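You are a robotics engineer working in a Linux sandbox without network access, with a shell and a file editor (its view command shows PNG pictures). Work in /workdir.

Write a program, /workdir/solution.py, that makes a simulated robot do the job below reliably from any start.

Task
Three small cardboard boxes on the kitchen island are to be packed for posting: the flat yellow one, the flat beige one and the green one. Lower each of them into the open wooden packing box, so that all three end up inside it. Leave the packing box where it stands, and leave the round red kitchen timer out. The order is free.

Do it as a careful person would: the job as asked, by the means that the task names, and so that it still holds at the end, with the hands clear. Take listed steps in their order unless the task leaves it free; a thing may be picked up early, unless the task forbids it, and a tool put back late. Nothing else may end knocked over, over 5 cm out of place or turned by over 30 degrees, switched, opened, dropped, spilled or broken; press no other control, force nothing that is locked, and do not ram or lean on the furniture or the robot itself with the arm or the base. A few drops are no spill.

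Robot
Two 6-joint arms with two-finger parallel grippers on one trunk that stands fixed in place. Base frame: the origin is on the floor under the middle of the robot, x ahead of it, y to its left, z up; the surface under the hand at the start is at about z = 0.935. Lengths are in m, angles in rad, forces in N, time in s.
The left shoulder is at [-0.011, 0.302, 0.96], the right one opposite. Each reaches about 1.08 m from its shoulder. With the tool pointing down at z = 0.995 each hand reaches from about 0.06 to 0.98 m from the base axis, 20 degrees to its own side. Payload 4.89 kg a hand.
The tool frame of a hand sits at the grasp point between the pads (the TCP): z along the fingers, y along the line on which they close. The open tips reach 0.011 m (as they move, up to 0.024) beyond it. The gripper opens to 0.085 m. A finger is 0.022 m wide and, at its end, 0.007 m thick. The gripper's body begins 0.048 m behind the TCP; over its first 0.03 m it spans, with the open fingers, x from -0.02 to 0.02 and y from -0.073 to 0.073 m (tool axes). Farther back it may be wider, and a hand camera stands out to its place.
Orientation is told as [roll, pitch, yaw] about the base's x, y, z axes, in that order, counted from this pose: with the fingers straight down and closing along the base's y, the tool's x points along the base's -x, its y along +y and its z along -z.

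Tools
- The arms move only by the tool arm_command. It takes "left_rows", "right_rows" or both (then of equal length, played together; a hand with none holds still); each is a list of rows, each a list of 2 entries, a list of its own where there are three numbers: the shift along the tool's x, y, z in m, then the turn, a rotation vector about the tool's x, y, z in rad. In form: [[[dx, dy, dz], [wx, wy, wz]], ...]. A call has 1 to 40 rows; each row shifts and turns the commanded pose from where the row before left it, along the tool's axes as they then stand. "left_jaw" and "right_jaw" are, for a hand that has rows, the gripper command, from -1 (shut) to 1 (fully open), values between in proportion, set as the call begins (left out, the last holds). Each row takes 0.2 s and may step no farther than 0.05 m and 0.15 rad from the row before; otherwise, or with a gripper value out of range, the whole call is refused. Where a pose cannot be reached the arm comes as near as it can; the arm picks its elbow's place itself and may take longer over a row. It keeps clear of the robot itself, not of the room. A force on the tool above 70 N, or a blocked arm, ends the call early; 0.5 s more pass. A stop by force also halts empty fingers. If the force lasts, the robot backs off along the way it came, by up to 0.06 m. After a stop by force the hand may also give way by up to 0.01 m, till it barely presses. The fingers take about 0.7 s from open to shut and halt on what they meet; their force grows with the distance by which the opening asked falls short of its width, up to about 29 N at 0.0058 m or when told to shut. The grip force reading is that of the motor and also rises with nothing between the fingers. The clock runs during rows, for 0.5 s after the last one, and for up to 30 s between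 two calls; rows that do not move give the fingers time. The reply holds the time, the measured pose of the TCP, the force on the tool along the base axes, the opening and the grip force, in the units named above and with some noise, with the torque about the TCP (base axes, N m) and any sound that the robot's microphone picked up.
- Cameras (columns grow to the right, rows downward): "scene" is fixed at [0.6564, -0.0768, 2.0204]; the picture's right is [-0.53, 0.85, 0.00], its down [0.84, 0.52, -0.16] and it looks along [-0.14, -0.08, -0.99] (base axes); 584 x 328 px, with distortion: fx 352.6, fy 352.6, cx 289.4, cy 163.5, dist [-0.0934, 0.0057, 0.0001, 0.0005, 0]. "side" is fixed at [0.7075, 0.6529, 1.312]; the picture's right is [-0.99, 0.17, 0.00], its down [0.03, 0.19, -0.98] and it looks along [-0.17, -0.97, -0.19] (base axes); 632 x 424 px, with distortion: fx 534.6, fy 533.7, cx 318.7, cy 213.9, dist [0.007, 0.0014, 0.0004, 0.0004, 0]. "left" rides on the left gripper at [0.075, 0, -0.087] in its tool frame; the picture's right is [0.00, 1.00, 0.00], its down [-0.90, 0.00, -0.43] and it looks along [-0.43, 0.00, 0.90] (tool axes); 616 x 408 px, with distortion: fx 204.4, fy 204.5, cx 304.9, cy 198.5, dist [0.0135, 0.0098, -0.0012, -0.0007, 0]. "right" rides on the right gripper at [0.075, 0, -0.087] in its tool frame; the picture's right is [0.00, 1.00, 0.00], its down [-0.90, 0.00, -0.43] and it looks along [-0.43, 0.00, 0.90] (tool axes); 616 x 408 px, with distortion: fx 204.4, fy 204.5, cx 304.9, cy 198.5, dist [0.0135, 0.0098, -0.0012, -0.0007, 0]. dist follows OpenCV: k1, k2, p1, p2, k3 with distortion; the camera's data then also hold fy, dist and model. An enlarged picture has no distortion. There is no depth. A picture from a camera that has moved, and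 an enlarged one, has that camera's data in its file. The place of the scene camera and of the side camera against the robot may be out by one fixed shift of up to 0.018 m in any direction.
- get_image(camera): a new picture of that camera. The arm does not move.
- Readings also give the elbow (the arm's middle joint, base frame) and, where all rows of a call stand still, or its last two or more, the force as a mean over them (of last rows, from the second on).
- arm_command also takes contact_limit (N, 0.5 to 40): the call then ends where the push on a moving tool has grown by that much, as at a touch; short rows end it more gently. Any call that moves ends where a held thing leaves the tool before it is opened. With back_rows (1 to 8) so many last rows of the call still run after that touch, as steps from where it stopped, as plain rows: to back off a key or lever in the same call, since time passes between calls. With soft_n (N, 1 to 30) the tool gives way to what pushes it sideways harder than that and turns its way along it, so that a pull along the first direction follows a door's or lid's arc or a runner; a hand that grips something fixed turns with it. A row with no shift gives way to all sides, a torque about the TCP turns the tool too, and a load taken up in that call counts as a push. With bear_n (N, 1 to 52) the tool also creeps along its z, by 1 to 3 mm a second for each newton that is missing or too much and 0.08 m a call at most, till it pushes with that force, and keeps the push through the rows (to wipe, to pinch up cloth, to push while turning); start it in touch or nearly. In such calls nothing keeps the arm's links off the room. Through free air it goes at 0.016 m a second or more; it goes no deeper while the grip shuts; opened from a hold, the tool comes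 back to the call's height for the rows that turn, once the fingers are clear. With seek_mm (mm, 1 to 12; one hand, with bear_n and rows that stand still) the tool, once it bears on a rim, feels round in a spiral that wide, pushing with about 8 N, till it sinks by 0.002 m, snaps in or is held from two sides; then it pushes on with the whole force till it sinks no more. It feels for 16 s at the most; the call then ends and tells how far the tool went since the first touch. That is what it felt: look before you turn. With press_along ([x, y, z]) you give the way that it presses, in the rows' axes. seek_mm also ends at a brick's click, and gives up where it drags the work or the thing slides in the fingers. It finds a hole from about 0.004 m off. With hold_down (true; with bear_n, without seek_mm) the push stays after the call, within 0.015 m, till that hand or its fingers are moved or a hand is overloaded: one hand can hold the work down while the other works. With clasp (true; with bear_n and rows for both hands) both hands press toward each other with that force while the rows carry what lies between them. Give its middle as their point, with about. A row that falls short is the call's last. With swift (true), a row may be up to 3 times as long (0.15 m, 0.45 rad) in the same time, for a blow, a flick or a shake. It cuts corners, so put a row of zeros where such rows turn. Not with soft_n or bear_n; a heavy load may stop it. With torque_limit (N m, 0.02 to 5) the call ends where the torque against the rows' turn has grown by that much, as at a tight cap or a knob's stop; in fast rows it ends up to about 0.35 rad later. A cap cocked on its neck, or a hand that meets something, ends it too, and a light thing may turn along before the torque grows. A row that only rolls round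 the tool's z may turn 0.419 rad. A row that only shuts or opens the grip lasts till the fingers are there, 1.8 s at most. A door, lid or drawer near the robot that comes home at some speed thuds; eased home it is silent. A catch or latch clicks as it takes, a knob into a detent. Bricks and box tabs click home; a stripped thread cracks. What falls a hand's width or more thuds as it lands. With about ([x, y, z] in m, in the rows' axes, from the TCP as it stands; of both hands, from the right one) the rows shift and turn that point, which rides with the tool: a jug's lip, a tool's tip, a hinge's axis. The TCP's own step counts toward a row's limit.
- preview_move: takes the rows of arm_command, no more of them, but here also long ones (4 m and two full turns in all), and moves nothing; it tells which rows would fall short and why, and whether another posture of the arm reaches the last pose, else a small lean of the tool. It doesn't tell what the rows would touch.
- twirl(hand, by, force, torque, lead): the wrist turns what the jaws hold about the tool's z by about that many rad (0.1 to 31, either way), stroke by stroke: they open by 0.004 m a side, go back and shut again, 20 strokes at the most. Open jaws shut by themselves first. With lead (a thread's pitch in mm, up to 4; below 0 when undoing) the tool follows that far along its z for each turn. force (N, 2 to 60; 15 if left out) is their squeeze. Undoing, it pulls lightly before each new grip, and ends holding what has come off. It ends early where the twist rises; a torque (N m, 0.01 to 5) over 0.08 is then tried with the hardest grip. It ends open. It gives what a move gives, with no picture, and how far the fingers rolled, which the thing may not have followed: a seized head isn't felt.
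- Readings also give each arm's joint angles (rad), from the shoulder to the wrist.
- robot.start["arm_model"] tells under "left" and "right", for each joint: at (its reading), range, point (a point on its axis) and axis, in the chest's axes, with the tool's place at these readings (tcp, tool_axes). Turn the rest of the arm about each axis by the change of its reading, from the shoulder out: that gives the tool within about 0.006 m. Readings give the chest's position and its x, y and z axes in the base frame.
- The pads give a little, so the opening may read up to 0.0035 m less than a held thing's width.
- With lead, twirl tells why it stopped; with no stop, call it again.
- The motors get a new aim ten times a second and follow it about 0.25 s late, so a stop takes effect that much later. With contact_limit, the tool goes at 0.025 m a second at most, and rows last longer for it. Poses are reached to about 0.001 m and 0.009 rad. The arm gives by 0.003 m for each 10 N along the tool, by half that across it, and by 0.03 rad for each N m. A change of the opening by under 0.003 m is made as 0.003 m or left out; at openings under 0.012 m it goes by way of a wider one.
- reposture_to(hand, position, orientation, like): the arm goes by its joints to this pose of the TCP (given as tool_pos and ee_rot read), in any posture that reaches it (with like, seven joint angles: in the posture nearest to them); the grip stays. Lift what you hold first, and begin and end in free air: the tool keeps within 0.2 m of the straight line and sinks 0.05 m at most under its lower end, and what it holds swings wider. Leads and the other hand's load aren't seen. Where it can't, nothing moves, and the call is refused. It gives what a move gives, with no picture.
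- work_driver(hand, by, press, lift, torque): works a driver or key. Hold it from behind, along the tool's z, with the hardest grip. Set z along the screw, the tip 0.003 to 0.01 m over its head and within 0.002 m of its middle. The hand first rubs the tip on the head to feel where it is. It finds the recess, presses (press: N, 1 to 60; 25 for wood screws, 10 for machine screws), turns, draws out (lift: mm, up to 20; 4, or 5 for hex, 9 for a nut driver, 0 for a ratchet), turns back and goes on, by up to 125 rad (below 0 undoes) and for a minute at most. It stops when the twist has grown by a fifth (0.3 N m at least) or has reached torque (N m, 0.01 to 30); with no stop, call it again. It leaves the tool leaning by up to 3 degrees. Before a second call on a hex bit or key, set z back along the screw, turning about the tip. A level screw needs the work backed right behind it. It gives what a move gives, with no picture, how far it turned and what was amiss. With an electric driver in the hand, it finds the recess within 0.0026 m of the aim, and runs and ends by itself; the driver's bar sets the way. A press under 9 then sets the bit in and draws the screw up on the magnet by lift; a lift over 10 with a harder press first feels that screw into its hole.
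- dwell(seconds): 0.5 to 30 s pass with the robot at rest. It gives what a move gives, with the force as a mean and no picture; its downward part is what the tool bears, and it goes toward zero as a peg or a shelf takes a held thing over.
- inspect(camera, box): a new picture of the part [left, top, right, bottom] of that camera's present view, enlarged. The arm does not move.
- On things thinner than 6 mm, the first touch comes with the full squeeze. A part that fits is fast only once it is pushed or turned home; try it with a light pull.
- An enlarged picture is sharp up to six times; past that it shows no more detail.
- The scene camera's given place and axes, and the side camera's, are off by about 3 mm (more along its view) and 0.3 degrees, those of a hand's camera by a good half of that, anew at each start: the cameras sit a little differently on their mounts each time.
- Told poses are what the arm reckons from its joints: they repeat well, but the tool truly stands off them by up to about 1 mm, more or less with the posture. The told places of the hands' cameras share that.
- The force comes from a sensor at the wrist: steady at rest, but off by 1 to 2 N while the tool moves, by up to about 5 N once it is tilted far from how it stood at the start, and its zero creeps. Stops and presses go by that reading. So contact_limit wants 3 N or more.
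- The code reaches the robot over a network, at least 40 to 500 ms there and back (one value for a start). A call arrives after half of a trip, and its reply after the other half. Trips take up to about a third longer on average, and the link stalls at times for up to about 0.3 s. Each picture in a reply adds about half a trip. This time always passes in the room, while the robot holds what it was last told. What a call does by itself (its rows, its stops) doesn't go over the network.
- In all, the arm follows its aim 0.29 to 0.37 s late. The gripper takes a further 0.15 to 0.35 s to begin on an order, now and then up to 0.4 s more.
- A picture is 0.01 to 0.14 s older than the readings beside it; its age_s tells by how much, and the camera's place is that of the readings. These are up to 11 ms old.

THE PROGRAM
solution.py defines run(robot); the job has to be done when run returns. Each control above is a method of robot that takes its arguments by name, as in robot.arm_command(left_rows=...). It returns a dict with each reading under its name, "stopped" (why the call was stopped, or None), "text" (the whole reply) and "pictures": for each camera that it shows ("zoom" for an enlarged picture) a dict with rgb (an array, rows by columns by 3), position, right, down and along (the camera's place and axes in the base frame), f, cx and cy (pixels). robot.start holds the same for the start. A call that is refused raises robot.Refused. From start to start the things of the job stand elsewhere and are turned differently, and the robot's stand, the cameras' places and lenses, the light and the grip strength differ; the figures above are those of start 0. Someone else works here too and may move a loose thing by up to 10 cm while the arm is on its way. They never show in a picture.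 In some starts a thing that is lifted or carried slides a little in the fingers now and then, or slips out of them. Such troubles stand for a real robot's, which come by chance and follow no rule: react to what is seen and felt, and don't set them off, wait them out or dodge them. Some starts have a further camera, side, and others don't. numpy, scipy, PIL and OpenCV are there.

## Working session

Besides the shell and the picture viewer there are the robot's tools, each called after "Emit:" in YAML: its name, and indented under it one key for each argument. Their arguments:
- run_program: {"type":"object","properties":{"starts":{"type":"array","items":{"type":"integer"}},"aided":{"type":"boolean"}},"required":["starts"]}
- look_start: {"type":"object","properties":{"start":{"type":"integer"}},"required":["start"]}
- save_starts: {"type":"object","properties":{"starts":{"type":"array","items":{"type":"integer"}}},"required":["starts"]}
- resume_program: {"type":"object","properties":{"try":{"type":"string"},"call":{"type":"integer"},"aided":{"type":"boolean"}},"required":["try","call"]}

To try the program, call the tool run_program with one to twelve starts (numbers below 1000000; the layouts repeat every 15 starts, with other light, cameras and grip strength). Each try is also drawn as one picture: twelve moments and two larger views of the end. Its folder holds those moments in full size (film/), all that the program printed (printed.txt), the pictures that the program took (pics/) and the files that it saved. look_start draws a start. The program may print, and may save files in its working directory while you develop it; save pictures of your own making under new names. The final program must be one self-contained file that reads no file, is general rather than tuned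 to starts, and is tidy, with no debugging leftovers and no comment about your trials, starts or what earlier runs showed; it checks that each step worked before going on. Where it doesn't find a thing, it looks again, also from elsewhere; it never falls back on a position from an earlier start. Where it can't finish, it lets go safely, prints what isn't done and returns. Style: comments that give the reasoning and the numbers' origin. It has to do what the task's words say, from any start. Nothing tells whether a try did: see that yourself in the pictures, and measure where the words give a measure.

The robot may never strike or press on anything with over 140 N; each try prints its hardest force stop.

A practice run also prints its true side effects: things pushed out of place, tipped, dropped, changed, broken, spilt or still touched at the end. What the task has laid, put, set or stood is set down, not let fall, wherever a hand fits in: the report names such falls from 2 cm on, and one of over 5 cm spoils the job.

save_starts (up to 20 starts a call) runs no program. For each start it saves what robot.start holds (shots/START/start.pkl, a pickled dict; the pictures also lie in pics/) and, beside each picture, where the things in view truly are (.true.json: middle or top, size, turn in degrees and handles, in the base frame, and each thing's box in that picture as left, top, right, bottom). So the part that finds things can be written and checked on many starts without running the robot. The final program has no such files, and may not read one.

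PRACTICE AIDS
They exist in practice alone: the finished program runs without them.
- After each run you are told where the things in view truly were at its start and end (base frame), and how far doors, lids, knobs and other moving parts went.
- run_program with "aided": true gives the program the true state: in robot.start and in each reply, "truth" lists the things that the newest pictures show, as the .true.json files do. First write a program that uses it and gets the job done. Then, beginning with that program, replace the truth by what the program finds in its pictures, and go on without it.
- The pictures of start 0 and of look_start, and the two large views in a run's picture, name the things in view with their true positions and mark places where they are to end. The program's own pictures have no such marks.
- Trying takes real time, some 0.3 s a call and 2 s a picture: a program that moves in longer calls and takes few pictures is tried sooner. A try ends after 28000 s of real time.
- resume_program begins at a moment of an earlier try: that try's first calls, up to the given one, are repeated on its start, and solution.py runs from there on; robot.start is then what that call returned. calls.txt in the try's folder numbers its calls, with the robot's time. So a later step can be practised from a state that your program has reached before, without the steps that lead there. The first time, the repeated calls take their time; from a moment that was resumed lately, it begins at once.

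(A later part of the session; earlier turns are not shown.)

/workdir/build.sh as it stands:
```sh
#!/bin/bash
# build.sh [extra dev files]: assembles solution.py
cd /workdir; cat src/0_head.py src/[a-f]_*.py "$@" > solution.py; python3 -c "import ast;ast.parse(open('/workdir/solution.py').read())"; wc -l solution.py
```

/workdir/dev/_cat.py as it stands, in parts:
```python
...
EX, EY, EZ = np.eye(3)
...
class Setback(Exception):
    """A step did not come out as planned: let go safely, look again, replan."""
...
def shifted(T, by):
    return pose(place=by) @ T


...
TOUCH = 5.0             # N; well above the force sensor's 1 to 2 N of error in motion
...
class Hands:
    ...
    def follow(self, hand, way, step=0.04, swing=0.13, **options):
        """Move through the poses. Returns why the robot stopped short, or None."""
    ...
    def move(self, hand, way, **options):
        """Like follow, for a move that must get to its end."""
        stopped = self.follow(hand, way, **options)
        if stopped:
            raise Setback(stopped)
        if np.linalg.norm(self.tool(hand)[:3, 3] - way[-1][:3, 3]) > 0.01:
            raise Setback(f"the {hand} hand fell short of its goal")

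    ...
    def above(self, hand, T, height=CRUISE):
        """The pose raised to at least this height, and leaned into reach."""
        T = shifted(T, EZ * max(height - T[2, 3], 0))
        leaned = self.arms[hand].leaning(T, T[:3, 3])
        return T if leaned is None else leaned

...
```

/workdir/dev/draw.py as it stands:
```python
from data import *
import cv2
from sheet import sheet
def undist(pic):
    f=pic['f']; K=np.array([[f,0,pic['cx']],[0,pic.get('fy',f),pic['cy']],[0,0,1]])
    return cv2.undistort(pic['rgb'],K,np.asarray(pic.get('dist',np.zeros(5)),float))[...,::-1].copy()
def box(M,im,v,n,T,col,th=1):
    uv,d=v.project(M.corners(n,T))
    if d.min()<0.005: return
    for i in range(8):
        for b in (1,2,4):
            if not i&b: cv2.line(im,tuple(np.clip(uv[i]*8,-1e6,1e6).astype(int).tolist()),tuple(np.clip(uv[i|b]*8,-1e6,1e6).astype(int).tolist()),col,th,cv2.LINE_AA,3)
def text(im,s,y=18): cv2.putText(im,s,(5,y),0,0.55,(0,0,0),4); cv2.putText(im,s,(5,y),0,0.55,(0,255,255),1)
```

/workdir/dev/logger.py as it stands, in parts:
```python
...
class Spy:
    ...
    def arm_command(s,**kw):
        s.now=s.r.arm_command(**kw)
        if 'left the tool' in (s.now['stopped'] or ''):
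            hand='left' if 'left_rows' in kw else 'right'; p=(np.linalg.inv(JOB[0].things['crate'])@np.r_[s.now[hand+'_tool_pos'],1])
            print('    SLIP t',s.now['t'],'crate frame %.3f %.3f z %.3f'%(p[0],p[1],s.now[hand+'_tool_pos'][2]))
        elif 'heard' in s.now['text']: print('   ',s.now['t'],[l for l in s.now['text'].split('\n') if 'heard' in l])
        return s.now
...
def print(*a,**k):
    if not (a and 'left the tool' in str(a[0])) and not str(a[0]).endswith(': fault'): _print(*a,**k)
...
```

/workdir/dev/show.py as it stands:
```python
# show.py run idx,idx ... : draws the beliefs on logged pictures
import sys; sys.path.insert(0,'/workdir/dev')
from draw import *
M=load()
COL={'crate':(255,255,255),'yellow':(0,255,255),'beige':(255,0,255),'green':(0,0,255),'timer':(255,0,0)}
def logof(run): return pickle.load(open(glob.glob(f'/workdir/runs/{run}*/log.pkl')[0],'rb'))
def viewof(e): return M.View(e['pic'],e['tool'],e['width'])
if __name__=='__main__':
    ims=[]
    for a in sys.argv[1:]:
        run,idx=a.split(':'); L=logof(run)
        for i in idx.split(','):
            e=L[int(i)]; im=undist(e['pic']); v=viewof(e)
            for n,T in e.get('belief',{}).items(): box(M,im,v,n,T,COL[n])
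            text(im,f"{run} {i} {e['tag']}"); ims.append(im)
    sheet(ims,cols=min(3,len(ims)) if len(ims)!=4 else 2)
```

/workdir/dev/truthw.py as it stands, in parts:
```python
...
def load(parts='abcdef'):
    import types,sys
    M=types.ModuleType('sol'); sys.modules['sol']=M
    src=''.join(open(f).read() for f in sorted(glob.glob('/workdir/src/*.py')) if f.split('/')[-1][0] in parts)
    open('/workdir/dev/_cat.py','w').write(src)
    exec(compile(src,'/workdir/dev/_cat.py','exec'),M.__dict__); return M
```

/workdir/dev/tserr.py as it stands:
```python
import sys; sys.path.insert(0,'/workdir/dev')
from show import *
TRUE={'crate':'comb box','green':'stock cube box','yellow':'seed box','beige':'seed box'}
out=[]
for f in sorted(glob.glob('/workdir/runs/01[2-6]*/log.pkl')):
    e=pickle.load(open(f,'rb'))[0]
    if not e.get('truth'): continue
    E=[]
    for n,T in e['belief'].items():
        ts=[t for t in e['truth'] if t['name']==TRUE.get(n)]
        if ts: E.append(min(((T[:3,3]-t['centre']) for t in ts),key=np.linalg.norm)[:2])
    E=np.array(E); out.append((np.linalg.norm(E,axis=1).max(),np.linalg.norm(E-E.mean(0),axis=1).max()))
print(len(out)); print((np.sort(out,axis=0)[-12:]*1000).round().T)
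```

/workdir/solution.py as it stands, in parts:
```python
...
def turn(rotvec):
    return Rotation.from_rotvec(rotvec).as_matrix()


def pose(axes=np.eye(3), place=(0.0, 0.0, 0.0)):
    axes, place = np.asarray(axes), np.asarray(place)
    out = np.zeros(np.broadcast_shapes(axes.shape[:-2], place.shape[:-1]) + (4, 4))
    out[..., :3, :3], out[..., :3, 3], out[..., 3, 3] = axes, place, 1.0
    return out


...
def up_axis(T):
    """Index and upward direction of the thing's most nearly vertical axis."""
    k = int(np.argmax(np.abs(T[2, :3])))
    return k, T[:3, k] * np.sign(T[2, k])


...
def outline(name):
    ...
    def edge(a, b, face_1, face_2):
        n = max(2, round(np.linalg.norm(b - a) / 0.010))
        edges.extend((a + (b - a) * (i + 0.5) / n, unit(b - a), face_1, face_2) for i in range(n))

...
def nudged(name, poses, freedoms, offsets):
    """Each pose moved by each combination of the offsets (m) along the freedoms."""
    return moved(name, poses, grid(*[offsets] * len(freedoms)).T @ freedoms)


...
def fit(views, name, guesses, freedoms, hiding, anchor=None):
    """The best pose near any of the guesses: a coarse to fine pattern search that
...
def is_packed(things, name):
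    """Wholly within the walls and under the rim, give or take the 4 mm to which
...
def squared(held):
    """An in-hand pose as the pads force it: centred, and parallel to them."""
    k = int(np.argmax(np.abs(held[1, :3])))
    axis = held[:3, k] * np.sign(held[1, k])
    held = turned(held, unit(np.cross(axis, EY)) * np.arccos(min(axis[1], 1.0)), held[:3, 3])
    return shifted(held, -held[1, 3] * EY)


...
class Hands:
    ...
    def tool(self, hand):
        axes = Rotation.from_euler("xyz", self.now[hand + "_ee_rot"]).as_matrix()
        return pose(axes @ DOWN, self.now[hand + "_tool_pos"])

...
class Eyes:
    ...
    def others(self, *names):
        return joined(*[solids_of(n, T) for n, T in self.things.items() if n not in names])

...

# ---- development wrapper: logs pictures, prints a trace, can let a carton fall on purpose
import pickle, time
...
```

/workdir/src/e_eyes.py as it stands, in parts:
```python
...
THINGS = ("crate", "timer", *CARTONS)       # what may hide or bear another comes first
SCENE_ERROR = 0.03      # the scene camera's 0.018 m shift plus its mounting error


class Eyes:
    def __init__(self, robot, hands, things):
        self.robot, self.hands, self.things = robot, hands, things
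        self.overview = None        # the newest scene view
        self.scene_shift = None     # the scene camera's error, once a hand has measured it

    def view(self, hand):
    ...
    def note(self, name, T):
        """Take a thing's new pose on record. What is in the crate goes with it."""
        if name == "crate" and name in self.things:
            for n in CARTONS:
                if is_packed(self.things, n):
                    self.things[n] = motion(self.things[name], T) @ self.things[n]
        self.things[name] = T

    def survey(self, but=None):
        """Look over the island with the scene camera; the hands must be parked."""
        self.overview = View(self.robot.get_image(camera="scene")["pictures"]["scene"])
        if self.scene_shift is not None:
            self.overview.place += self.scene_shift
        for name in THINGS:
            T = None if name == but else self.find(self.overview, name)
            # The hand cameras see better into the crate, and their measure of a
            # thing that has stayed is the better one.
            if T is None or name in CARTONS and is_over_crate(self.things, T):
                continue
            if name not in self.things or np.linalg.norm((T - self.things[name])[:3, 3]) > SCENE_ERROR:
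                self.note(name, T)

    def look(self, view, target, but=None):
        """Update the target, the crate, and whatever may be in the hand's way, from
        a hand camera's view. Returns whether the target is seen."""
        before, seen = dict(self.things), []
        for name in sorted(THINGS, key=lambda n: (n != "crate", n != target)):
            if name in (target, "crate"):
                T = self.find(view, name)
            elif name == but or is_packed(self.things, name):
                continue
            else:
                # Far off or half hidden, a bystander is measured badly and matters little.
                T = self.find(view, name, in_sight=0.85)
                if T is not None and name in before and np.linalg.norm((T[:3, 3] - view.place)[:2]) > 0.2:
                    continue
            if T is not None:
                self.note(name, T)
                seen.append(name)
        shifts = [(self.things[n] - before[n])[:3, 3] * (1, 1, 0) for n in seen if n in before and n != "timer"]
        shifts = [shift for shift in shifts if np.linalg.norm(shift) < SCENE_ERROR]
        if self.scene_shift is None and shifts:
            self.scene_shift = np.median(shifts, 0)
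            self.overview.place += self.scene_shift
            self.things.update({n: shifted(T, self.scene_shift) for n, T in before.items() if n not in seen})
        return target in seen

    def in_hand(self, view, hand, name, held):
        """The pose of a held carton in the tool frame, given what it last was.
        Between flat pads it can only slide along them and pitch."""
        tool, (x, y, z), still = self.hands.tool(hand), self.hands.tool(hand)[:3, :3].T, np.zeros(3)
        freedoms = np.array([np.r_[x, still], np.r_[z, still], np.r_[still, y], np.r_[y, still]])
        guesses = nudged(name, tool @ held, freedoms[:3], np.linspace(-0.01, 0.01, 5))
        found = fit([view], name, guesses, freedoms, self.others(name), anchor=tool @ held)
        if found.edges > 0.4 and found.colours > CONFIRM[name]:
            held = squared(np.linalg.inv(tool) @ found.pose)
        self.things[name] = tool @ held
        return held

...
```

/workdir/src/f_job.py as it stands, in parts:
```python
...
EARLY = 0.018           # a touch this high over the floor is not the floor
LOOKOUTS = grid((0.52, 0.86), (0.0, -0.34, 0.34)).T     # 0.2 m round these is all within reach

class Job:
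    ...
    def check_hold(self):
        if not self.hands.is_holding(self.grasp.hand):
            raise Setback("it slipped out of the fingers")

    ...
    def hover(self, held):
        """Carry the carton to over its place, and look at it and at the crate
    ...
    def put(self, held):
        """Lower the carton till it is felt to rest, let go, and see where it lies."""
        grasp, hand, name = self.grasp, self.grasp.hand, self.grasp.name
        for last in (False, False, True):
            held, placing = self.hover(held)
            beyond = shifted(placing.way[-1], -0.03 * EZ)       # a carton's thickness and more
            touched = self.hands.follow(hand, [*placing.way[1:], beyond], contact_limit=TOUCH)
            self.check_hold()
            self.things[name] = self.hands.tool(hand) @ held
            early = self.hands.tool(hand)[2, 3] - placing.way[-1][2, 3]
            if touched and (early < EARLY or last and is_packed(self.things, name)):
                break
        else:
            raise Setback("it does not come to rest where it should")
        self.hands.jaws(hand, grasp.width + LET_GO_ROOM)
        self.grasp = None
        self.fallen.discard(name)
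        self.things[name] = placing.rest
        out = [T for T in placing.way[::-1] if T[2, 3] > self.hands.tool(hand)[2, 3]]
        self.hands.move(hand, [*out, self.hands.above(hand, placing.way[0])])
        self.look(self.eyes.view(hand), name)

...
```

```bash
cd /workdir && python3 - <<'E'
p='src/e_eyes.py'; s=open(p).read()
s=s.replace('''SCENE_ERROR = 0.03      # the scene camera's 0.018 m shift plus its mounting error
''','''SCENE_ERROR = 0.04      # the scene camera's 0.018 m shift, 0.01 m by its mounting, and the fit's
''')
s=s.replace('''        self.scene_shift = None     # the scene camera's error, once a hand has measured it
''','''        self.rough = {}             # the poses that it showed
        self.scene_shift = None     # its error, once a hand camera has measured it
''')
s=s.replace('''            if name not in self.things or np.linalg.norm((T - self.things[name])[:3, 3]) > SCENE_ERROR:
                self.note(name, T)
''','''            self.rough[name] = T
            if name not in self.things or np.linalg.norm((T - self.things[name])[:3, 3]) > SCENE_ERROR:
                self.note(name, T)
''')
a=s.index('        shifts = [(self.things[n] - before[n])'); b=s.index('    def in_hand(')
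s=s[:a]+'''        if self.scene_shift is None:
            self.calibrate([n for n in seen if n in self.rough and n != "timer"])
        return target in seen

    def calibrate(self, names):
        """Take the scene camera's error from things that both cameras have seen, and
        correct for it all that only the scene camera has seen."""
        shifts = [(self.things[n] - self.rough[n])[:3, 3] * (1, 1, 0) for n in names]
        shifts = [shift for shift in shifts if np.linalg.norm(shift) < SCENE_ERROR]
        if shifts:
            self.scene_shift = np.median(shifts, 0)
            self.overview.place += self.scene_shift
            self.things.update({n: shifted(T, self.scene_shift) for n, T in self.rough.items()
                                if self.things.get(n) is T})

'''+s[b:]
s=s.replace('''        before, seen = dict(self.things), []
''','''        seen = []
''').replace('if T is not None and name in before and np.linalg','if T is not None and name in self.things and np.linalg')
open(p,'w').write(s)
E
sed -i 's/^    E=np.array(E); out/    if np.linalg.norm(E,axis=1).max()>0.04: print(f,list(e["belief"]),np.round(E,3))\n    E=np.array(E); out/' dev/tserr.py; ./build.sh dev/logger.py; python3 dev/tserr.py
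```

```text
1567 solution.py
/workdir/runs/014_start230/log.pkl ['crate', 'green'] [[-0.009  0.01 ]
 [-0.014  0.043]]
51
[[20. 21. 22. 23. 23. 23. 23. 23. 24. 24. 32. 45.]
 [ 5.  5.  5.  5.  5.  5.  5.  5.  6.  6.  6. 17.]]
```

```bash
cd /workdir && python3 dev/show.py 014_start230:0,1,2,3; cat runs/014_start230/printed.txt | head -30
```

```text
(no output)
```

View /workdir/dev/m.png

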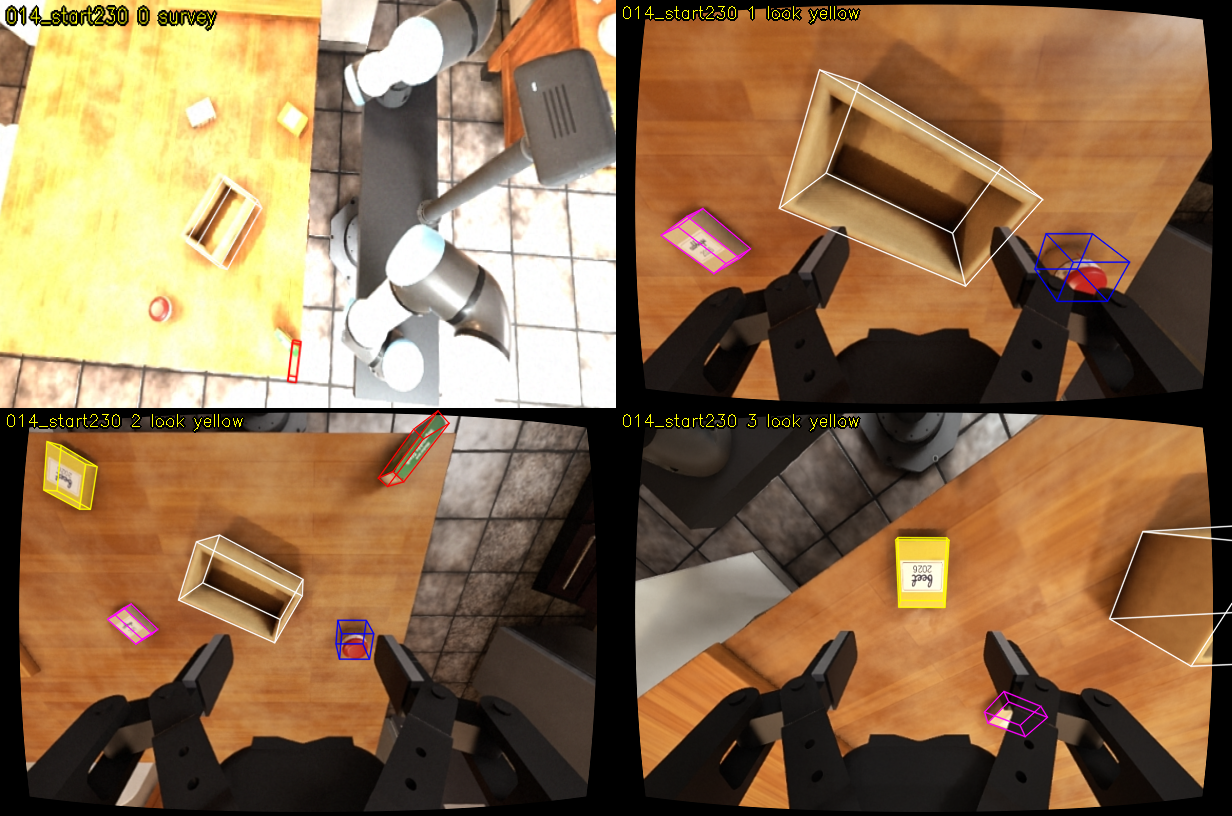

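Emit:
run_program:
  starts: [251,243,230,249]
  aided: true

```text
start 251: the program ran to its end; ended at 184 s after 69 calls; force stops 0; side effects: none; picture: runs/017_start251/film.png
truly, at the start (base frame, m): seed box middle [0.474, 0.153, 0.946], turned 148.0 degrees; comb box middle [0.866, 0.077, 0.985], turned -8.0 degrees; seed box middle [0.975, -0.063, 0.946], turned 149.0 degrees; stock cube box middle [0.559, 0.395, 0.971], turned 64.0 degrees
truly, at the end (base frame, m): seed box middle [0.866, 0.076, 0.956], turned 173.0 degrees; comb box middle [0.866, 0.077, 0.985], turned -8.0 degrees; seed box middle [0.866, 0.075, 0.978], turned 172.0 degrees; stock cube box middle [0.811, 0.084, 0.981], turned 83.0 degrees
truly, parts that move: island upper left drawer slides from 0 (shut) to 440 (open) mm: 0 at the start, 0 to 0 on the way, 0 at the end; dial turns from 0 (shut) to 355 (open) degrees: 0 at the start, 0 to 0 on the way, 0 at the end
    SLIP t 119.2 crate frame 0.338 -0.236 z 1.079
    found 15 green (0.343 -0.250) z 0.971 up 2 tilt 0
All three boxes are inside the packing box.
t 183.8 pics 23 cpu 33

start 243: the program ran to its end; ended at 171 s after 67 calls; force stops 0; side effects: none; picture: runs/017_start243/film.png
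truly, at the start (base frame, m): seed box middle [0.659, -0.128, 0.946], turned 72.0 degrees; comb box middle [0.609, 0.064, 0.985], turned 88.0 degrees; seed box middle [0.983, -0.4, 0.946], turned 178.0 degrees; stock cube box middle [0.552, 0.264, 0.971], turned -66.0 degrees; dial middle [0.83, 0.152, 0.983], turned to 0.0 degrees (shut 0.0, open 355.0); kitchen timer middle [0.83, 0.152, 0.952], turned -90.0 degrees
truly, at the end (base frame, m): seed box middle [0.607, 0.068, 0.956], turned 89.0 degrees; comb box middle [0.609, 0.064, 0.985], turned 88.0 degrees; seed box middle [0.612, 0.072, 0.978], turned 88.0 degrees; stock cube box middle [0.605, 0.013, 0.981], turned -2.0 degrees
truly, parts that move: dial turns from 0 (shut) to 355 (open) degrees: 0 at the start, 0 to 0 on the way, 0 at the end; island upper left drawer slides from 0 (shut) to 440 (open) mm: 0 at the start, 0 to 0 on the way, 0 at the end
    in hand 3 yellow [-4.  0.  6.] 8
    plan beige staging
    in hand 8 beige [-5.  0.  4.] 7
    in hand 13 beige [-3.  0.  7.] 8
All three boxes are inside the packing box.
t 170.8 pics 22 cpu 25

start 230: the program ran to its end; ended at 183 s after 65 calls; force stops 0; side effects: none; picture: runs/017_start230/film.png
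truly, at the start (base frame, m): seed box middle [0.426, -0.214, 0.946], turned -122.0 degrees; comb box middle [0.628, 0.097, 0.985], turned 61.0 degrees; seed box middle [0.738, -0.211, 0.946], turned 121.0 degrees; stock cube box middle [0.393, 0.393, 0.971], turned -35.0 degrees
truly, at the end (base frame, m): seed box middle [0.628, 0.1, 0.956], turned -120.0 degrees; comb box middle [0.628, 0.097, 0.985], turned 61.0 degrees; seed box middle [0.627, 0.099, 0.978], turned 61.0 degrees; stock cube box middle [0.655, 0.143, 0.981], turned -28.0 degrees
truly, parts that move: dial turns from 0 (shut) to 355 (open) degrees: 0 at the start, 0 to 0 on the way, 0 at the end; island upper left drawer slides from 0 (shut) to 440 (open) mm: 0 at the start, 0 to 0 on the way, 0 at the end
    ERR 0 survey green 45 mm tilt 0
    survey ['crate', 'green']
    ERR 1 look crate green 36 mm tilt 0
    found 3 yellow NOTHING
    found 6 yellow (-0.367 0.029) z 0.946 up 2 tilt 0
    in hand 20 green [-0.  0.  7.] 7
All three boxes are inside the packing box.
t 182.6 pics 23 cpu 35

start 249: the program ran to its end; ended at 201 s after 82 calls; force stops 0; side effects: none; picture: runs/017_start249/film.png
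truly, at the start (base frame, m): seed box middle [0.63, -0.379, 0.946], turned 70.0 degrees; comb box middle [0.663, -0.106, 0.985], turned 122.0 degrees; seed box middle [0.929, -0.148, 0.946], turned 76.0 degrees; stock cube box middle [0.503, -0.038, 0.971], turned 56.0 degrees
truly, at the end (base frame, m): seed box middle [0.661, -0.106, 0.956], turned 122.0 degrees; comb box middle [0.663, -0.106, 0.985], turned 122.0 degrees; seed box middle [0.662, -0.106, 0.978], turned 122.0 degrees; stock cube box middle [0.634, -0.063, 0.981], turned 32.0 degrees
truly, parts that move: island upper right drawer slides from 0 (shut) to 440 (open) mm: 0 at the start, 0 to 0 on the way, 0 at the end; dial turns from 0 (shut) to 355 (open) degrees: 0 at the start, 0 to 0 on the way, 0 at the end; island upper left drawer slides from 0 (shut) to 440 (open) mm: 0 at the start, 0 to 0 on the way, 0 at the end
    ERR 0 survey yellow 32 mm tilt 0
    ERR 0 survey beige 27 mm tilt 0
Setback with the green box: it does not come to rest where it should
    found 19 green (0.140 0.099) z 0.971 up 2 tilt 0
All three boxes are inside the packing box.
t 200.0 pics 27 cpu 34
```

```bash
cd /workdir && sed -n 38,62p runs/017_start249/calls.txt | cut -c1-260; python3 dev/show.py 017_start249:13,14,15,16
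```

```text
38 99.5 s arm_command
39 101.5 s arm_command
40 104.0 s arm_command
41 104.3 s get_image
42 107.2 s arm_command
43 107.4 s get_image
44 109.7 s arm_command
45 111.8 s arm_command
46 113.3 s arm_command
47 113.6 s get_image
48 115.7 s arm_command
49 117.9 s arm_command
50 119.4 s arm_command
51 119.6 s get_image
52 121.8 s arm_command
53 123.9 s arm_command
54 126.2 s arm_command
55 131.6 s arm_command
56 133.5 s arm_command
57 135.4 s arm_command
58 140.2 s arm_command
59 140.4 s get_image
60 144.9 s arm_command
61 145.2 s get_image
62 149.8 s arm_command
```

View /workdir/dev/m.png

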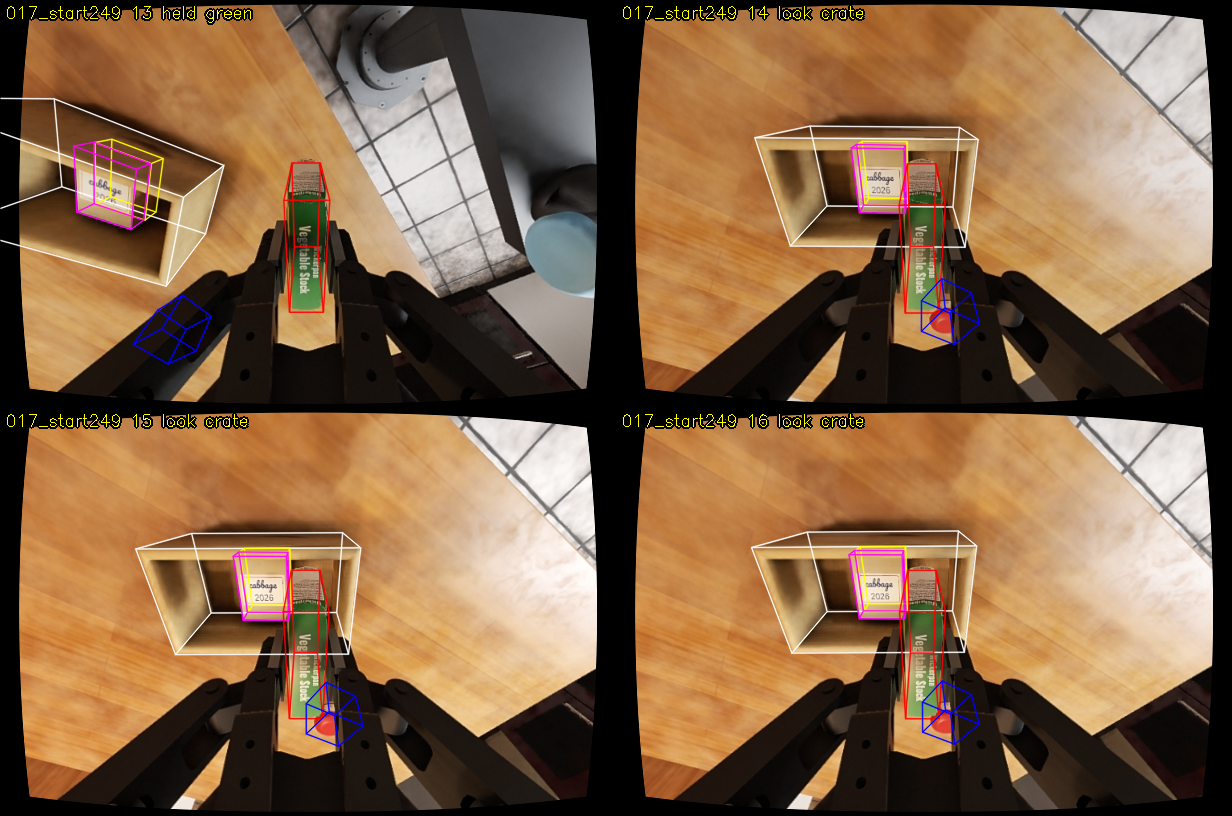

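```bash
cd /workdir && cat > dev/therr.py <<'E'
import sys; sys.path.insert(0,'/workdir/dev')
from show import *
TRUE={'crate':'comb box','green':'stock cube box','yellow':'seed box','beige':'seed box'}
R={}
for f in sorted(glob.glob(sys.argv[1] if sys.argv[1:] else '/workdir/runs/01[2-7]*/log.pkl')):
    L=pickle.load(open(f,'rb'))
    for i,e in enumerate(L):
        if e.get('tag')!='look crate' or not e.get('carried') or not e.get('truth') or e.get('lost'): continue
        if i+1<len(L) and L[i+1].get('tag')=='look crate' and '249' not in f: continue
        n=e['carried']; B=e['belief']
        if n not in B or np.linalg.norm((e['tool']-B['crate'])[:2,3])>0.08: continue
        def err(n):
            ts=[t for t in e['truth'] if t['name']==TRUE[n]]
            return min(((t['centre']-B[n][:3,3]) for t in ts),key=np.linalg.norm)@e['tool'][:3,:3]*1000 if ts else np.full(3,np.nan)
        a,b=err(n),err('crate'); R.setdefault(n=='green',[]).append((f[14:26],i,*a,*b[:2],*(a-b)[:2]))
np.set_printoptions(precision=1,suppress=True,linewidth=150)
for k,rows in R.items():
    A=np.array([r[2:] for r in rows]); A=A[np.abs(A).max(1)<30]
    print('green' if k else 'flat',len(A),'held xyz, crate xy, rel xy'); print(A.mean(0)); print(A.std(0)); print(A.min(0)); print(A.max(0))
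    for r in sorted(rows,key=lambda r:-abs(r[7]))[:6]: print(r[:2],np.array(r[2:]))
E
python3 dev/therr.py
```

```text
flat 86 held xyz, crate xy, rel xy
[ 0.8 -0.1 -1.8 -0.9  0.8  1.8 -0.9]
[1.5 0.5 2.8 1.2 2.6 1.2 2.6]
[-2.6 -1.3 -7.1 -4.  -4.  -0.9 -6.7]
[3.3 1.2 3.7 1.5 6.1 5.  3.9]
('015_start243', 36) [ 3.2 -0.2 -5.7 -1.8  6.1  5.  -6.3]
('015_start243', 52) [ 2.7 -0.3 -6.2 -1.9  5.5  4.7 -5.8]
('016_start243', 23) [ 3.3 -0.7 -6.7 -1.3  6.   4.7 -6.7]
('015_start243', 44) [ 2.8  0.3 -6.7 -1.8  6.   4.6 -5.7]
('015_start243', 60) [ 3.3  0.2 -6.4 -1.3  5.   4.6 -4.8]
('015_start243', 68) [ 2.7 -0.3 -6.7 -1.9  5.5  4.6 -5.9]
green 43 held xyz, crate xy, rel xy
[-0.3  0.1 -1.3 -1.5  0.1  1.2 -0.1]
[2.7 0.5 2.1 1.5 1.3 2.  1. ]
[-6.1 -1.1 -9.9 -5.9 -2.5 -1.8 -1.7]
[7.  1.6 3.9 1.1 1.8 7.6 2.4]
('017_start249', 14) [ 7.   0.2 -2.7 -0.6 -0.7  7.6  0.9]
('017_start249', 15) [ 7.   0.2 -3.4 -0.1 -0.4  7.2  0.6]
('017_start249', 16) [ 6.2  0.4 -3.4 -0.8 -0.3  7.   0.7]
('013_start213', 52) [ 1.1 -0.6  0.8 -2.5 -0.9  3.6  0.3]
('015_start241', 14) [ 2.1 -0.5 -1.1 -1.1  0.2  3.2 -0.7]
('016_start249', 15) [ 2.2  0.2 -0.3 -0.6 -1.   2.8  1.2]
```

```bash
cd /workdir && cat > dev/theld2.py <<'E'
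import sys; sys.path.insert(0,'/workdir/dev')
from show import *
TRUE={'crate':'comb box','green':'stock cube box','yellow':'seed box','beige':'seed box'}
L=logof('017_start249')
for i in range(11,17):
    e=L[i]; t=[t for t in e['truth'] if t['name']==TRUE['green']][0]
    print(i,e['tag'],t['centre'],t.get('tilt'),t.get('turn'),e['belief']['green'][:3,3].round(4),((t['centre']-e['tool'][:3,3])@e['tool'][:3,:3]).round(4),(np.linalg.inv(e['tool'])@e['belief']['green'])[:3].round(3).tolist())
print(t)
ims=[]
for i in (12,13,14):
    e=L[i]; im=undist(e['pic']); v=viewof(e); raw=im.copy(); box(M,im,v,'green',e['belief']['green'],(0,0,255))
    ims+= [cv2.resize(x[130:330,255:355],None,fx=3,fy=3,interpolation=cv2.INTER_CUBIC) for x in (raw,im)]
cv2.imwrite('/workdir/dev/m.png',np.hstack(ims))
E
python3 dev/theld2.py
```

```text
11 look green [0.503, -0.038, 0.971] 0 None [ 0.5031 -0.038   0.971 ] [-0.013  -0.0006  0.1418] [[-0.999, 0.043, -0.003, -0.013], [0.043, 0.999, -0.002, -0.001], [0.003, -0.002, -1.0, 0.142]]
12 look green [0.503, -0.038, 0.971] 0 None [ 0.5046 -0.035   0.971 ] [-0.0137  0.      0.0768] [[-1.0, -0.014, 0.007, -0.017], [-0.014, 1.0, 0.002, 0.0], [-0.007, 0.002, -1.0, 0.077]]
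13 held green [0.473, 0.014, 1.07] 0 None [0.4761 0.0191 1.0679] [-0.0092 -0.0003  0.043 ] [[-1.0, -0.0, 0.0, -0.015], [-0.0, 1.0, 0.0, 0.0], [-0.0, 0.0, -1.0, 0.045]]
14 look crate [0.631, -0.066, 1.094] 1 None [ 0.637  -0.0624  1.0913] [-0.0097  0.0002  0.042 ] [[-1.0, 0.0, -0.026, -0.017], [0.0, 1.0, -0.0, 0.0], [0.026, -0.0, -1.0, 0.045]]
15 look crate [0.628, -0.067, 1.093] 1 None [ 0.6341 -0.0634  1.0898] [-0.0092  0.0002  0.0427] [[-0.999, -0.0, -0.034, -0.016], [-0.0, 1.0, 0.0, -0.0], [0.034, 0.0, -0.999, 0.046]]
16 look crate [0.629, -0.066, 1.094] 1 None [ 0.6346 -0.063   1.0909] [-0.0095  0.0004  0.0428] [[-0.999, 0.0, -0.034, -0.016], [0.0, 1.0, -0.0, 0.0], [0.034, -0.0, -0.999, 0.046]]
{'name': 'stock cube box', 'centre': [0.629, -0.066, 1.094], 'size': [0.088, 0.024, 0.072], 'yaw': 32.0, 'tilt': 1, 'foot_top_z': [1.058, 1.131]}
```

View /workdir/dev/m.png

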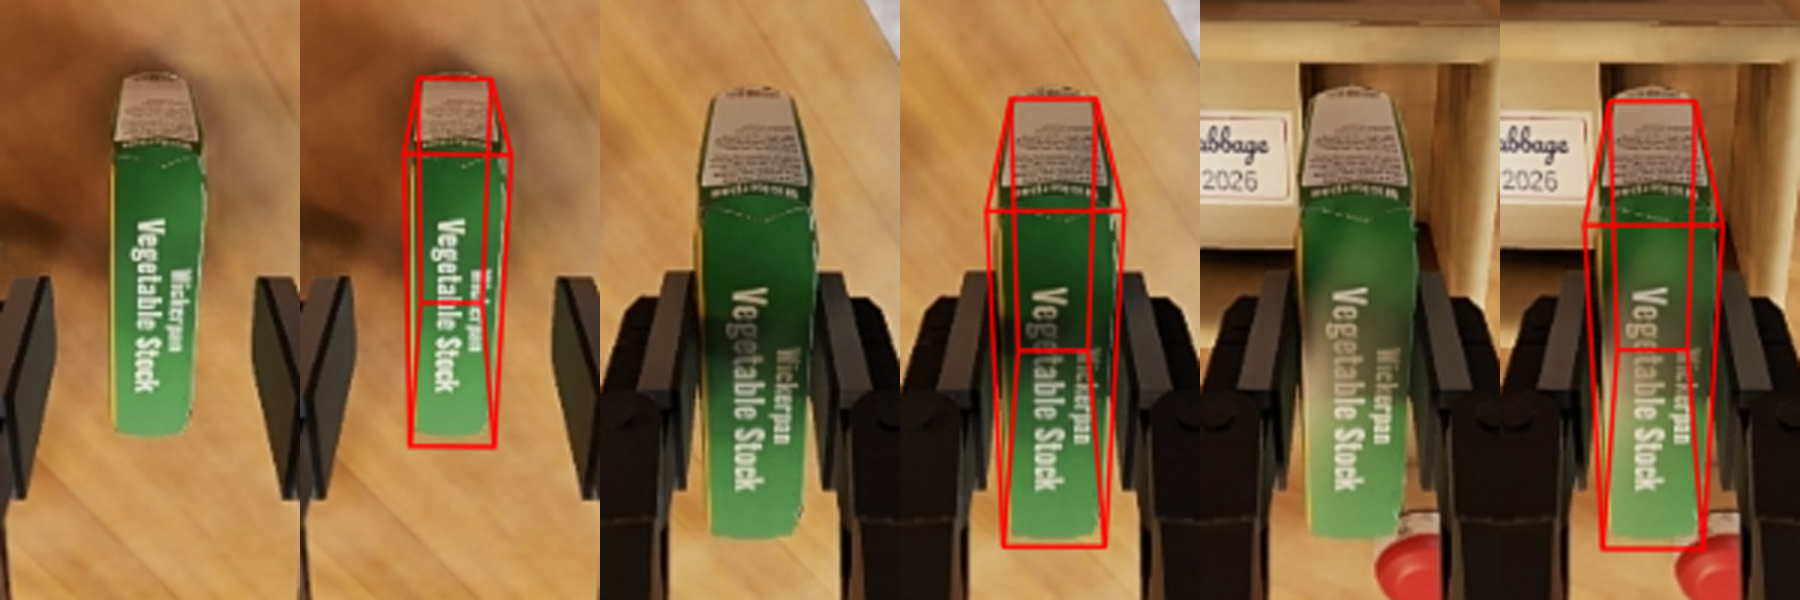

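```bash
cd /workdir && cat > dev/tgreen.py <<'E'
import sys,types; sys.path.insert(0,'/workdir/dev')
from show import *
import os
if not os.path.exists('/tmp/green.pkl'):
    S=[]
    for f in sorted(glob.glob('/workdir/runs/01[2-7]*/log.pkl')):
        L=pickle.load(open(f,'rb')); cnt={}
        for i,e in enumerate(L):
            t=[t for t in e.get('truth') or [] if t['name']=='stock cube box']; B=e.get('belief',{})
            if not t or 'green' not in B or e['tool'] is None or t[0]['tilt']>3 or e.get('lost') or abs(B['green'][2,2])<.99: continue
            t=t[0]; a=np.radians(t['yaw']); T=M.pose(M.turn(a*M.EZ),t['centre'])
            p=(np.linalg.inv(e['tool'])@T)[:3,3]
            if e['tag']=='look green' and not M.is_packed(B,'green') and np.abs(p[:2]).max()<.04 and p[2]<.1: kind='close'
            elif e['tag']=='held green' or e.get('carried')=='green' and p[2]<.06: kind='held'
            else: continue
            cnt[kind]=cnt.get(kind,0)+1
            if cnt[kind]<=2: S.append((kind,f[14:26],i,{k:e[k] for k in('pic','tool','width','belief')},T))
    pickle.dump(S,open('/tmp/green.pkl','wb'))
S=pickle.load(open('/tmp/green.pkl','rb')); V=[viewof(s[3]) for s in S]
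src=open('/workdir/solution.py').read().split('# ---- development')[0]
def variant(*subs):
    s=src
    for a,b in subs: assert a in s,a; s=s.replace(a,b)
    m=types.ModuleType('m'); sys.modules['m']=m; exec(s,m.__dict__); return m
np.set_printoptions(precision=1,suppress=True,linewidth=150)
def test(label,m):
    rng=np.random.default_rng(0); R={'close':[],'held':[],'slid':[]}
    for (kind,run,i,e,T),v in zip(S,V):
        v.__class__=m.View; B=dict(e['belief']); tool=e['tool']
        H=types.SimpleNamespace(tool=lambda h:tool); E=m.Eyes(None,H,B)
        if kind=='close':
            f=m.fit([v],'green',m.nudged('green',m.shifted(T,(*rng.uniform(-.004,.004,2),0)),m.ON_A_LEVEL,np.linspace(-.01,.01,5)),m.ON_A_LEVEL,E.others('green'))
            R[kind].append(((f.pose-T)[:3,3]@tool[:3,:3]*1000).tolist()+[f.edges*100,f.colours*100])
        else:
            for key,amt in (('held',.003),('slid',.01)):
                h=m.squared(np.linalg.inv(tool)@m.shifted(T,tool[:3,0]*rng.uniform(-amt,amt)+tool[:3,2]*rng.uniform(-amt/2,0)))
                out=E.in_hand(v,'left','green',h); X=tool@out
                low=lambda X:X[:3,3]-0.036*M.up_axis(X)[1]
                R[key].append(((low(X)-low(T))@tool[:3,:3]*1000).tolist())
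    print(label)
    for k,A in R.items(): A=np.array(A); print('   ',k,len(A),'mean',A.mean(0),'std',A.std(0),'x range %.1f %.1f'%(A[:,0].min(),A[:,0].max()),A.min(0)[3:])
if __name__=='__main__':
    test('now',variant())
    for n in (5,8): test(f'min {n}',variant(('n = max(2, round',f'n = max({n}, round')))
E
time python3 dev/tgreen.py
```

```text
Still running in the background as job /tmp/bash_jobs.1000/c79261a274a5 (pid 5513).
```

```bash
cat /tmp/bash_jobs.1000/c79261a274a5/stdout /tmp/bash_jobs.1000/c79261a274a5/stderr; free -m; ps aux --sort=-%cpu | head -5
```

```text
               total        used        free      shared  buff/cache   available
Mem:            3984        3899          84          13          36          84
Swap:              0           0           0
USER       PID %CPU %MEM    VSZ   RSS TTY      STAT START   TIME COMMAND
agent     5546 14.9  0.0   7112  2444 ?        R    19:31   0:26 ps aux --sort=-%cpu
agent     5547 12.5  0.0   7696   392 ?        S    19:31   0:22 head -5
root        51  3.6  0.0      0     0 ?        R    13:07  14:04 [kswapd0]
```

```bash
kill -- -$(cat /tmp/bash_jobs.1000/c79261a274a5/pid); sleep 3; cd /workdir && python3 - <<'E'
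s=open('dev/tgreen.py').read()
s=s.replace("; V=[viewof(s[3]) for s in S]","")
a=s.index('def test(')
s=s[:a]+'''def test(ms,every=1):
    R={}
    for j,(kind,run,i,e,T) in enumerate(S[::every]):
        v=viewof(e); tool=e['tool']; H=types.SimpleNamespace(tool=lambda h:tool)
        for label,m in ms.items():
            rng=np.random.default_rng(j); v.__class__=m.View; E=m.Eyes(None,H,dict(e['belief'])); r=R.setdefault(label,{'close':[],'held':[],'slid':[]})
            if kind=='close':
                f=m.fit([v],'green',m.nudged('green',m.shifted(T,(*rng.uniform(-.004,.004,2),0)),m.ON_A_LEVEL,np.linspace(-.01,.01,5)),m.ON_A_LEVEL,E.others('green'))
                r[kind].append(((f.pose-T)[:3,3]@tool[:3,:3]*1000).tolist()+[f.edges*100,f.colours*100])
            else:
                for key,amt in (('held',.003),('slid',.01)):
                    h=m.squared(np.linalg.inv(tool)@m.shifted(T,tool[:3,0]*rng.uniform(-amt,amt)+tool[:3,2]*rng.uniform(-amt/2,0)))
                    out=E.in_hand(v,'left','green',h); X=tool@out
                    low=lambda X:X[:3,3]-0.036*M.up_axis(X)[1]
                    r[key].append(((low(X)-low(T))@tool[:3,:3]*1000).tolist())
    for label,r in R.items():
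        print(label)
        for k,A in r.items(): A=np.array(A); print('   ',k,len(A),'mean',A.mean(0),'std',A.std(0),'x range %.1f %.1f'%(A[:,0].min(),A[:,0].max()),A.min(0)[3:])
if __name__=='__main__':
    test({f'min {n}':variant(('n = max(2, round',f'n = max({n}, round')) for n in (2,5,8)})
'''
open('dev/tgreen.py','w').write(s)
E
time timeout 500 python3 dev/tgreen.py
```

```text
min 2
    close 59 mean [ 1.1 -0.3 -0.  65.8 76.9] std [1.5 1.1 0.2 2.6 6.2] x range -2.2 5.1 [60.8 52.2]
    held 78 mean [ 0.3 -0.1  0.9] std [1.9 0.5 1.8] x range -5.8 5.6 []
    slid 78 mean [-0.4 -0.1  0.9] std [4.  0.5 2.2] x range -22.4 5.8 []
min 5
    close 59 mean [ 1.4 -0.3 -0.  65.5 76.9] std [1.6 1.  0.2 2.8 6.3] x range -2.2 5.1 [59.3 52.7]
    held 78 mean [ 0.8 -0.1  0.5] std [1.8 0.5 2. ] x range -3.6 5.8 []
    slid 78 mean [ 0.2 -0.1  0.2] std [3.9 0.5 2.4] x range -22.4 6.0 []
min 8
    close 59 mean [ 1.3 -0.2 -0.  65.1 77. ] std [1.6 1.  0.2 3.2 6.4] x range -2.9 5.1 [56.7 52.2]
    held 78 mean [ 0.9 -0.1  0.4] std [1.8 0.5 2.1] x range -3.9 6.4 []
    slid 78 mean [ 0.4 -0.1  0.1] std [4.2 0.5 2.4] x range -25.8 6.8 []
real	0m56.602s
user	0m56.332s
sys	0m0.615s
```

```bash
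cd /workdir && cat > solution.py <<'E'
import numpy as np
def run(robot):
    s=robot.start; h='left' if s['left_finger_force']>1 else 'right'
    def show(tag,r): print(tag,r[h+'_tool_pos'],r[h+'_ee_rot'],'F',r[h+'_force'],'T',r[h+'_wrist_torque'],r.get('stopped'))
    show('start',s)
    for dx in (0,0,-0.014,0,0.007):
        r=robot.arm_command(**{h+'_rows':[[[dx,0,0],[0,0,0]]]}); show('over',r); z=r[h+'_tool_pos'][2]
        r=robot.arm_command(**{h+'_rows':[[[0,0,0.02],[0,0,0]]]*2},contact_limit=5); show('touch',r)
        if dx==0 : print(r['text'][:700])
        r=robot.dwell(seconds=0.5); show('dwell',r)
        r=robot.arm_command(**{h+'_rows':[[[0,0,r[h+'_tool_pos'][2]-z],[0,0,0]]]})
E
```

```text
(no output)
```

Emit:
resume_program:
  try: "017_start249"
  call: 42
  aided: true

```text
start 249: the program ran to its end; ended at 136 s after 20 calls; force stops 0; side effects: stock cube box is still touched; picture: runs/018_start249/film.png
truly, at the start (base frame, m): seed box middle [0.63, -0.379, 0.946], turned 70.0 degrees; comb box middle [0.663, -0.106, 0.985], turned 122.0 degrees; seed box middle [0.929, -0.148, 0.946], turned 76.0 degrees; stock cube box middle [0.503, -0.038, 0.971], turned 56.0 degrees
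truly, at the end (base frame, m): seed box middle [0.661, -0.106, 0.956], turned 122.0 degrees; comb box middle [0.663, -0.106, 0.985], turned 122.0 degrees; seed box middle [0.661, -0.106, 0.978], turned 122.0 degrees; stock cube box middle [0.638, -0.061, 1.094], turned 32.0 degrees; dial middle [0.83, 0.114, 0.983], turned to 0.0 degrees (shut 0.0, open 355.0); kitchen timer middle [0.83, 0.114, 0.952], turned -90.0 degrees
truly, parts that move: island upper right drawer slides from 0 (shut) to 440 (open) mm: 0 at the start, 0 to 0 on the way, 0 at the end; dial turns from 0 (shut) to 355 (open) degrees: 0 at the start, 0 to 0 on the way, 0 at the end; island upper left drawer slides from 0 (shut) to 440 (open) mm: 0 at the start, 0 to 0 on the way, 0 at the end
, -0.384, 0.0, 1.595, 1.211, 1.571, -1.049]
left_elbow: [-0.0129, 0.2789, 1.3538]
right_tool_pos: [0.6231, -0.0703, 1.0964]
right_ee_rot: [-0.002, 0.004, 0.568]
right_force: [-0.4, -0.2, -0.4]
right_wrist_torque: [0.04, -0.05, 0.0]
right_width: 0.0231
right_finger_force: 18.3
right_joint angles: [0.353, 0.382, 0.0, 1.229, 1.607, 1.574, -0.215]
right_elbow: [0.2061, -0.3589, 1.354]
right joints allow a turn about the tool's z of: [3.142, -2.793]
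chest position: [0.0, -0.0, 0.9601]
dwell [0.6231, -0.0703, 1.0961] [-0.002, 0.004, 0.568] F [0.0, -0.1, -0.8] T [0.02, -0.01, 0.0] None
over [0.6349, -0.0627, 1.1356] [-0.004, 0.004, 0.568] F [-0.4, -0.1, -0.9] T [0.0, -0.07, 0.01] None
touch [0.6351, -0.0628, 1.113] [-0.002, 0.0, 0.567] F [-0.3, -0.3, -0.6] T [0.05, -0.05, 0.03] stopped in row 2 (right hand): the force on the tool changed by as much as was asked; the commanded pose now lies on the row's line, as far along as the tool got
dwell [0.635, -0.0628, 1.1132] [-0.002, 0.0, 0.567] F [-0.1, -0.3, -0.4] T [0.04, -0.03, 0.03] None
over [0.6349, -0.063, 1.1359] [-0.002, 0.0, 0.567] F [-0.8, -0.3, -1.5] T [0.05, -0.1, 0.0] None
touch [0.6352, -0.0631, 1.1121] [-0.002, 0.0, 0.567] F [-0.3, -0.5, -0.2] T [0.08, -0.03, 0.03] stopped in row 2 (right hand): the force on the tool changed by as much as was asked; the commanded pose now lies on the row's line, as far along as the tool got
t: 127.9
left_tool_pos: [0.3296, 0.6202, 1.2499]
left_ee_rot: [0.0, 0.0, 0.0]
left_force: [-0.3, -0.3, 0.6]
left_wrist_torque: [0.04, -0.02, 0.01]
left_width: 0.0852
left_finger_force: 0.0
left_joint angles: [-1.049, -0.384, 0.0, 1.595, 1.211, 1.571, -1.049]
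left_elbow: [-0.0129, 0.2789, 1.3538]
right_tool_pos: [0.6352, -0.0631, 1.1121]
right_ee_rot: [-0.002, 0.0, 0.567]
right_force: [-0.3, -0.5, -0.2]
right_wrist_torque: [0.08, -0.03, 0.03]
right_width: 0.0231
right_finger_force: 17.7
right_joint angles: [0.358, 0.415, 0.0, 1.141, 1.559, 1.573, -0.211]
right_elbow: [0.2181, -0.353, 1.3488]
right joints allow a turn about the tool's z of: [3.142, -2.793]
chest position: [0.0, -0.0, 0.9601]
c
dwell [0.6351, -0.0632, 1.1121] [-0.002, 0.0, 0.567] F [-0.4, 0.0, -0.6] T [0.01, -0.04, 0.03] None
over [0.629, -0.0661, 1.1363] [-0.002, 0.0, 0.567] F [-0.2, 0.0, -1.1] T [0.01, -0.04, 0.01] None
touch [0.6292, -0.0667, 1.096] [-0.002, 0.0, 0.567] F [-0.3, -0.1, -0.3] T [-0.01, -0.05, 0.03] None
dwell [0.6292, -0.0667, 1.0962] [-0.002, 0.0, 0.567] F [-0.2, -0.2, -0.3] T [0.01, -0.04, 0.02] None
```

```bash
cd /workdir && python3 - <<'E'
p='src/f_job.py'; s=open(p).read()
a=s.index('        for last in (False, False, True):'); b=s.index('        else:\n            raise Setback("it does not come to rest')
s=s[:a]+'''        for aside in ASIDE:
            held, placing = self.hover(held)
            way = shifted(placing.way, aside * self.things["crate"][:3, 1])
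            beyond = shifted(way[-1], -0.03 * EZ)       # a carton's thickness and more
            touched = self.hands.follow(hand, [*way, beyond], contact_limit=TOUCH)
            self.check_hold()
            self.things[name] = self.hands.tool(hand) @ held
            early = self.hands.tool(hand)[2, 3] - way[-1][2, 3]
            if touched and (early < EARLY or aside == ASIDE[-1] and is_packed(self.things, name)):
                break
'''+s[b:]
s=s.replace('''        out = [T for T in placing.way[::-1] if T[2, 3] > self.hands.tool(hand)[2, 3]]
        self.hands.move(hand, [*out, self.hands.above(hand, placing.way[0])])
''','''        out = [T for T in way[::-1] if T[2, 3] > self.hands.tool(hand)[2, 3]]
        self.hands.move(hand, [*out, self.hands.above(hand, way[0])])
''')
s=s.replace('''LOOKOUTS =''','''ASIDE = (0, 0.004, -0.004)      # shifts across the crate, tried in turn if a carton meets
#                         the rim: it has 0.006 m a side, and is seen to about 0.002 m
LOOKOUTS =''')
open(p,'w').write(s)
E
./build.sh dev/logger.py dev/faults.py
```

```text
1596 solution.py
```

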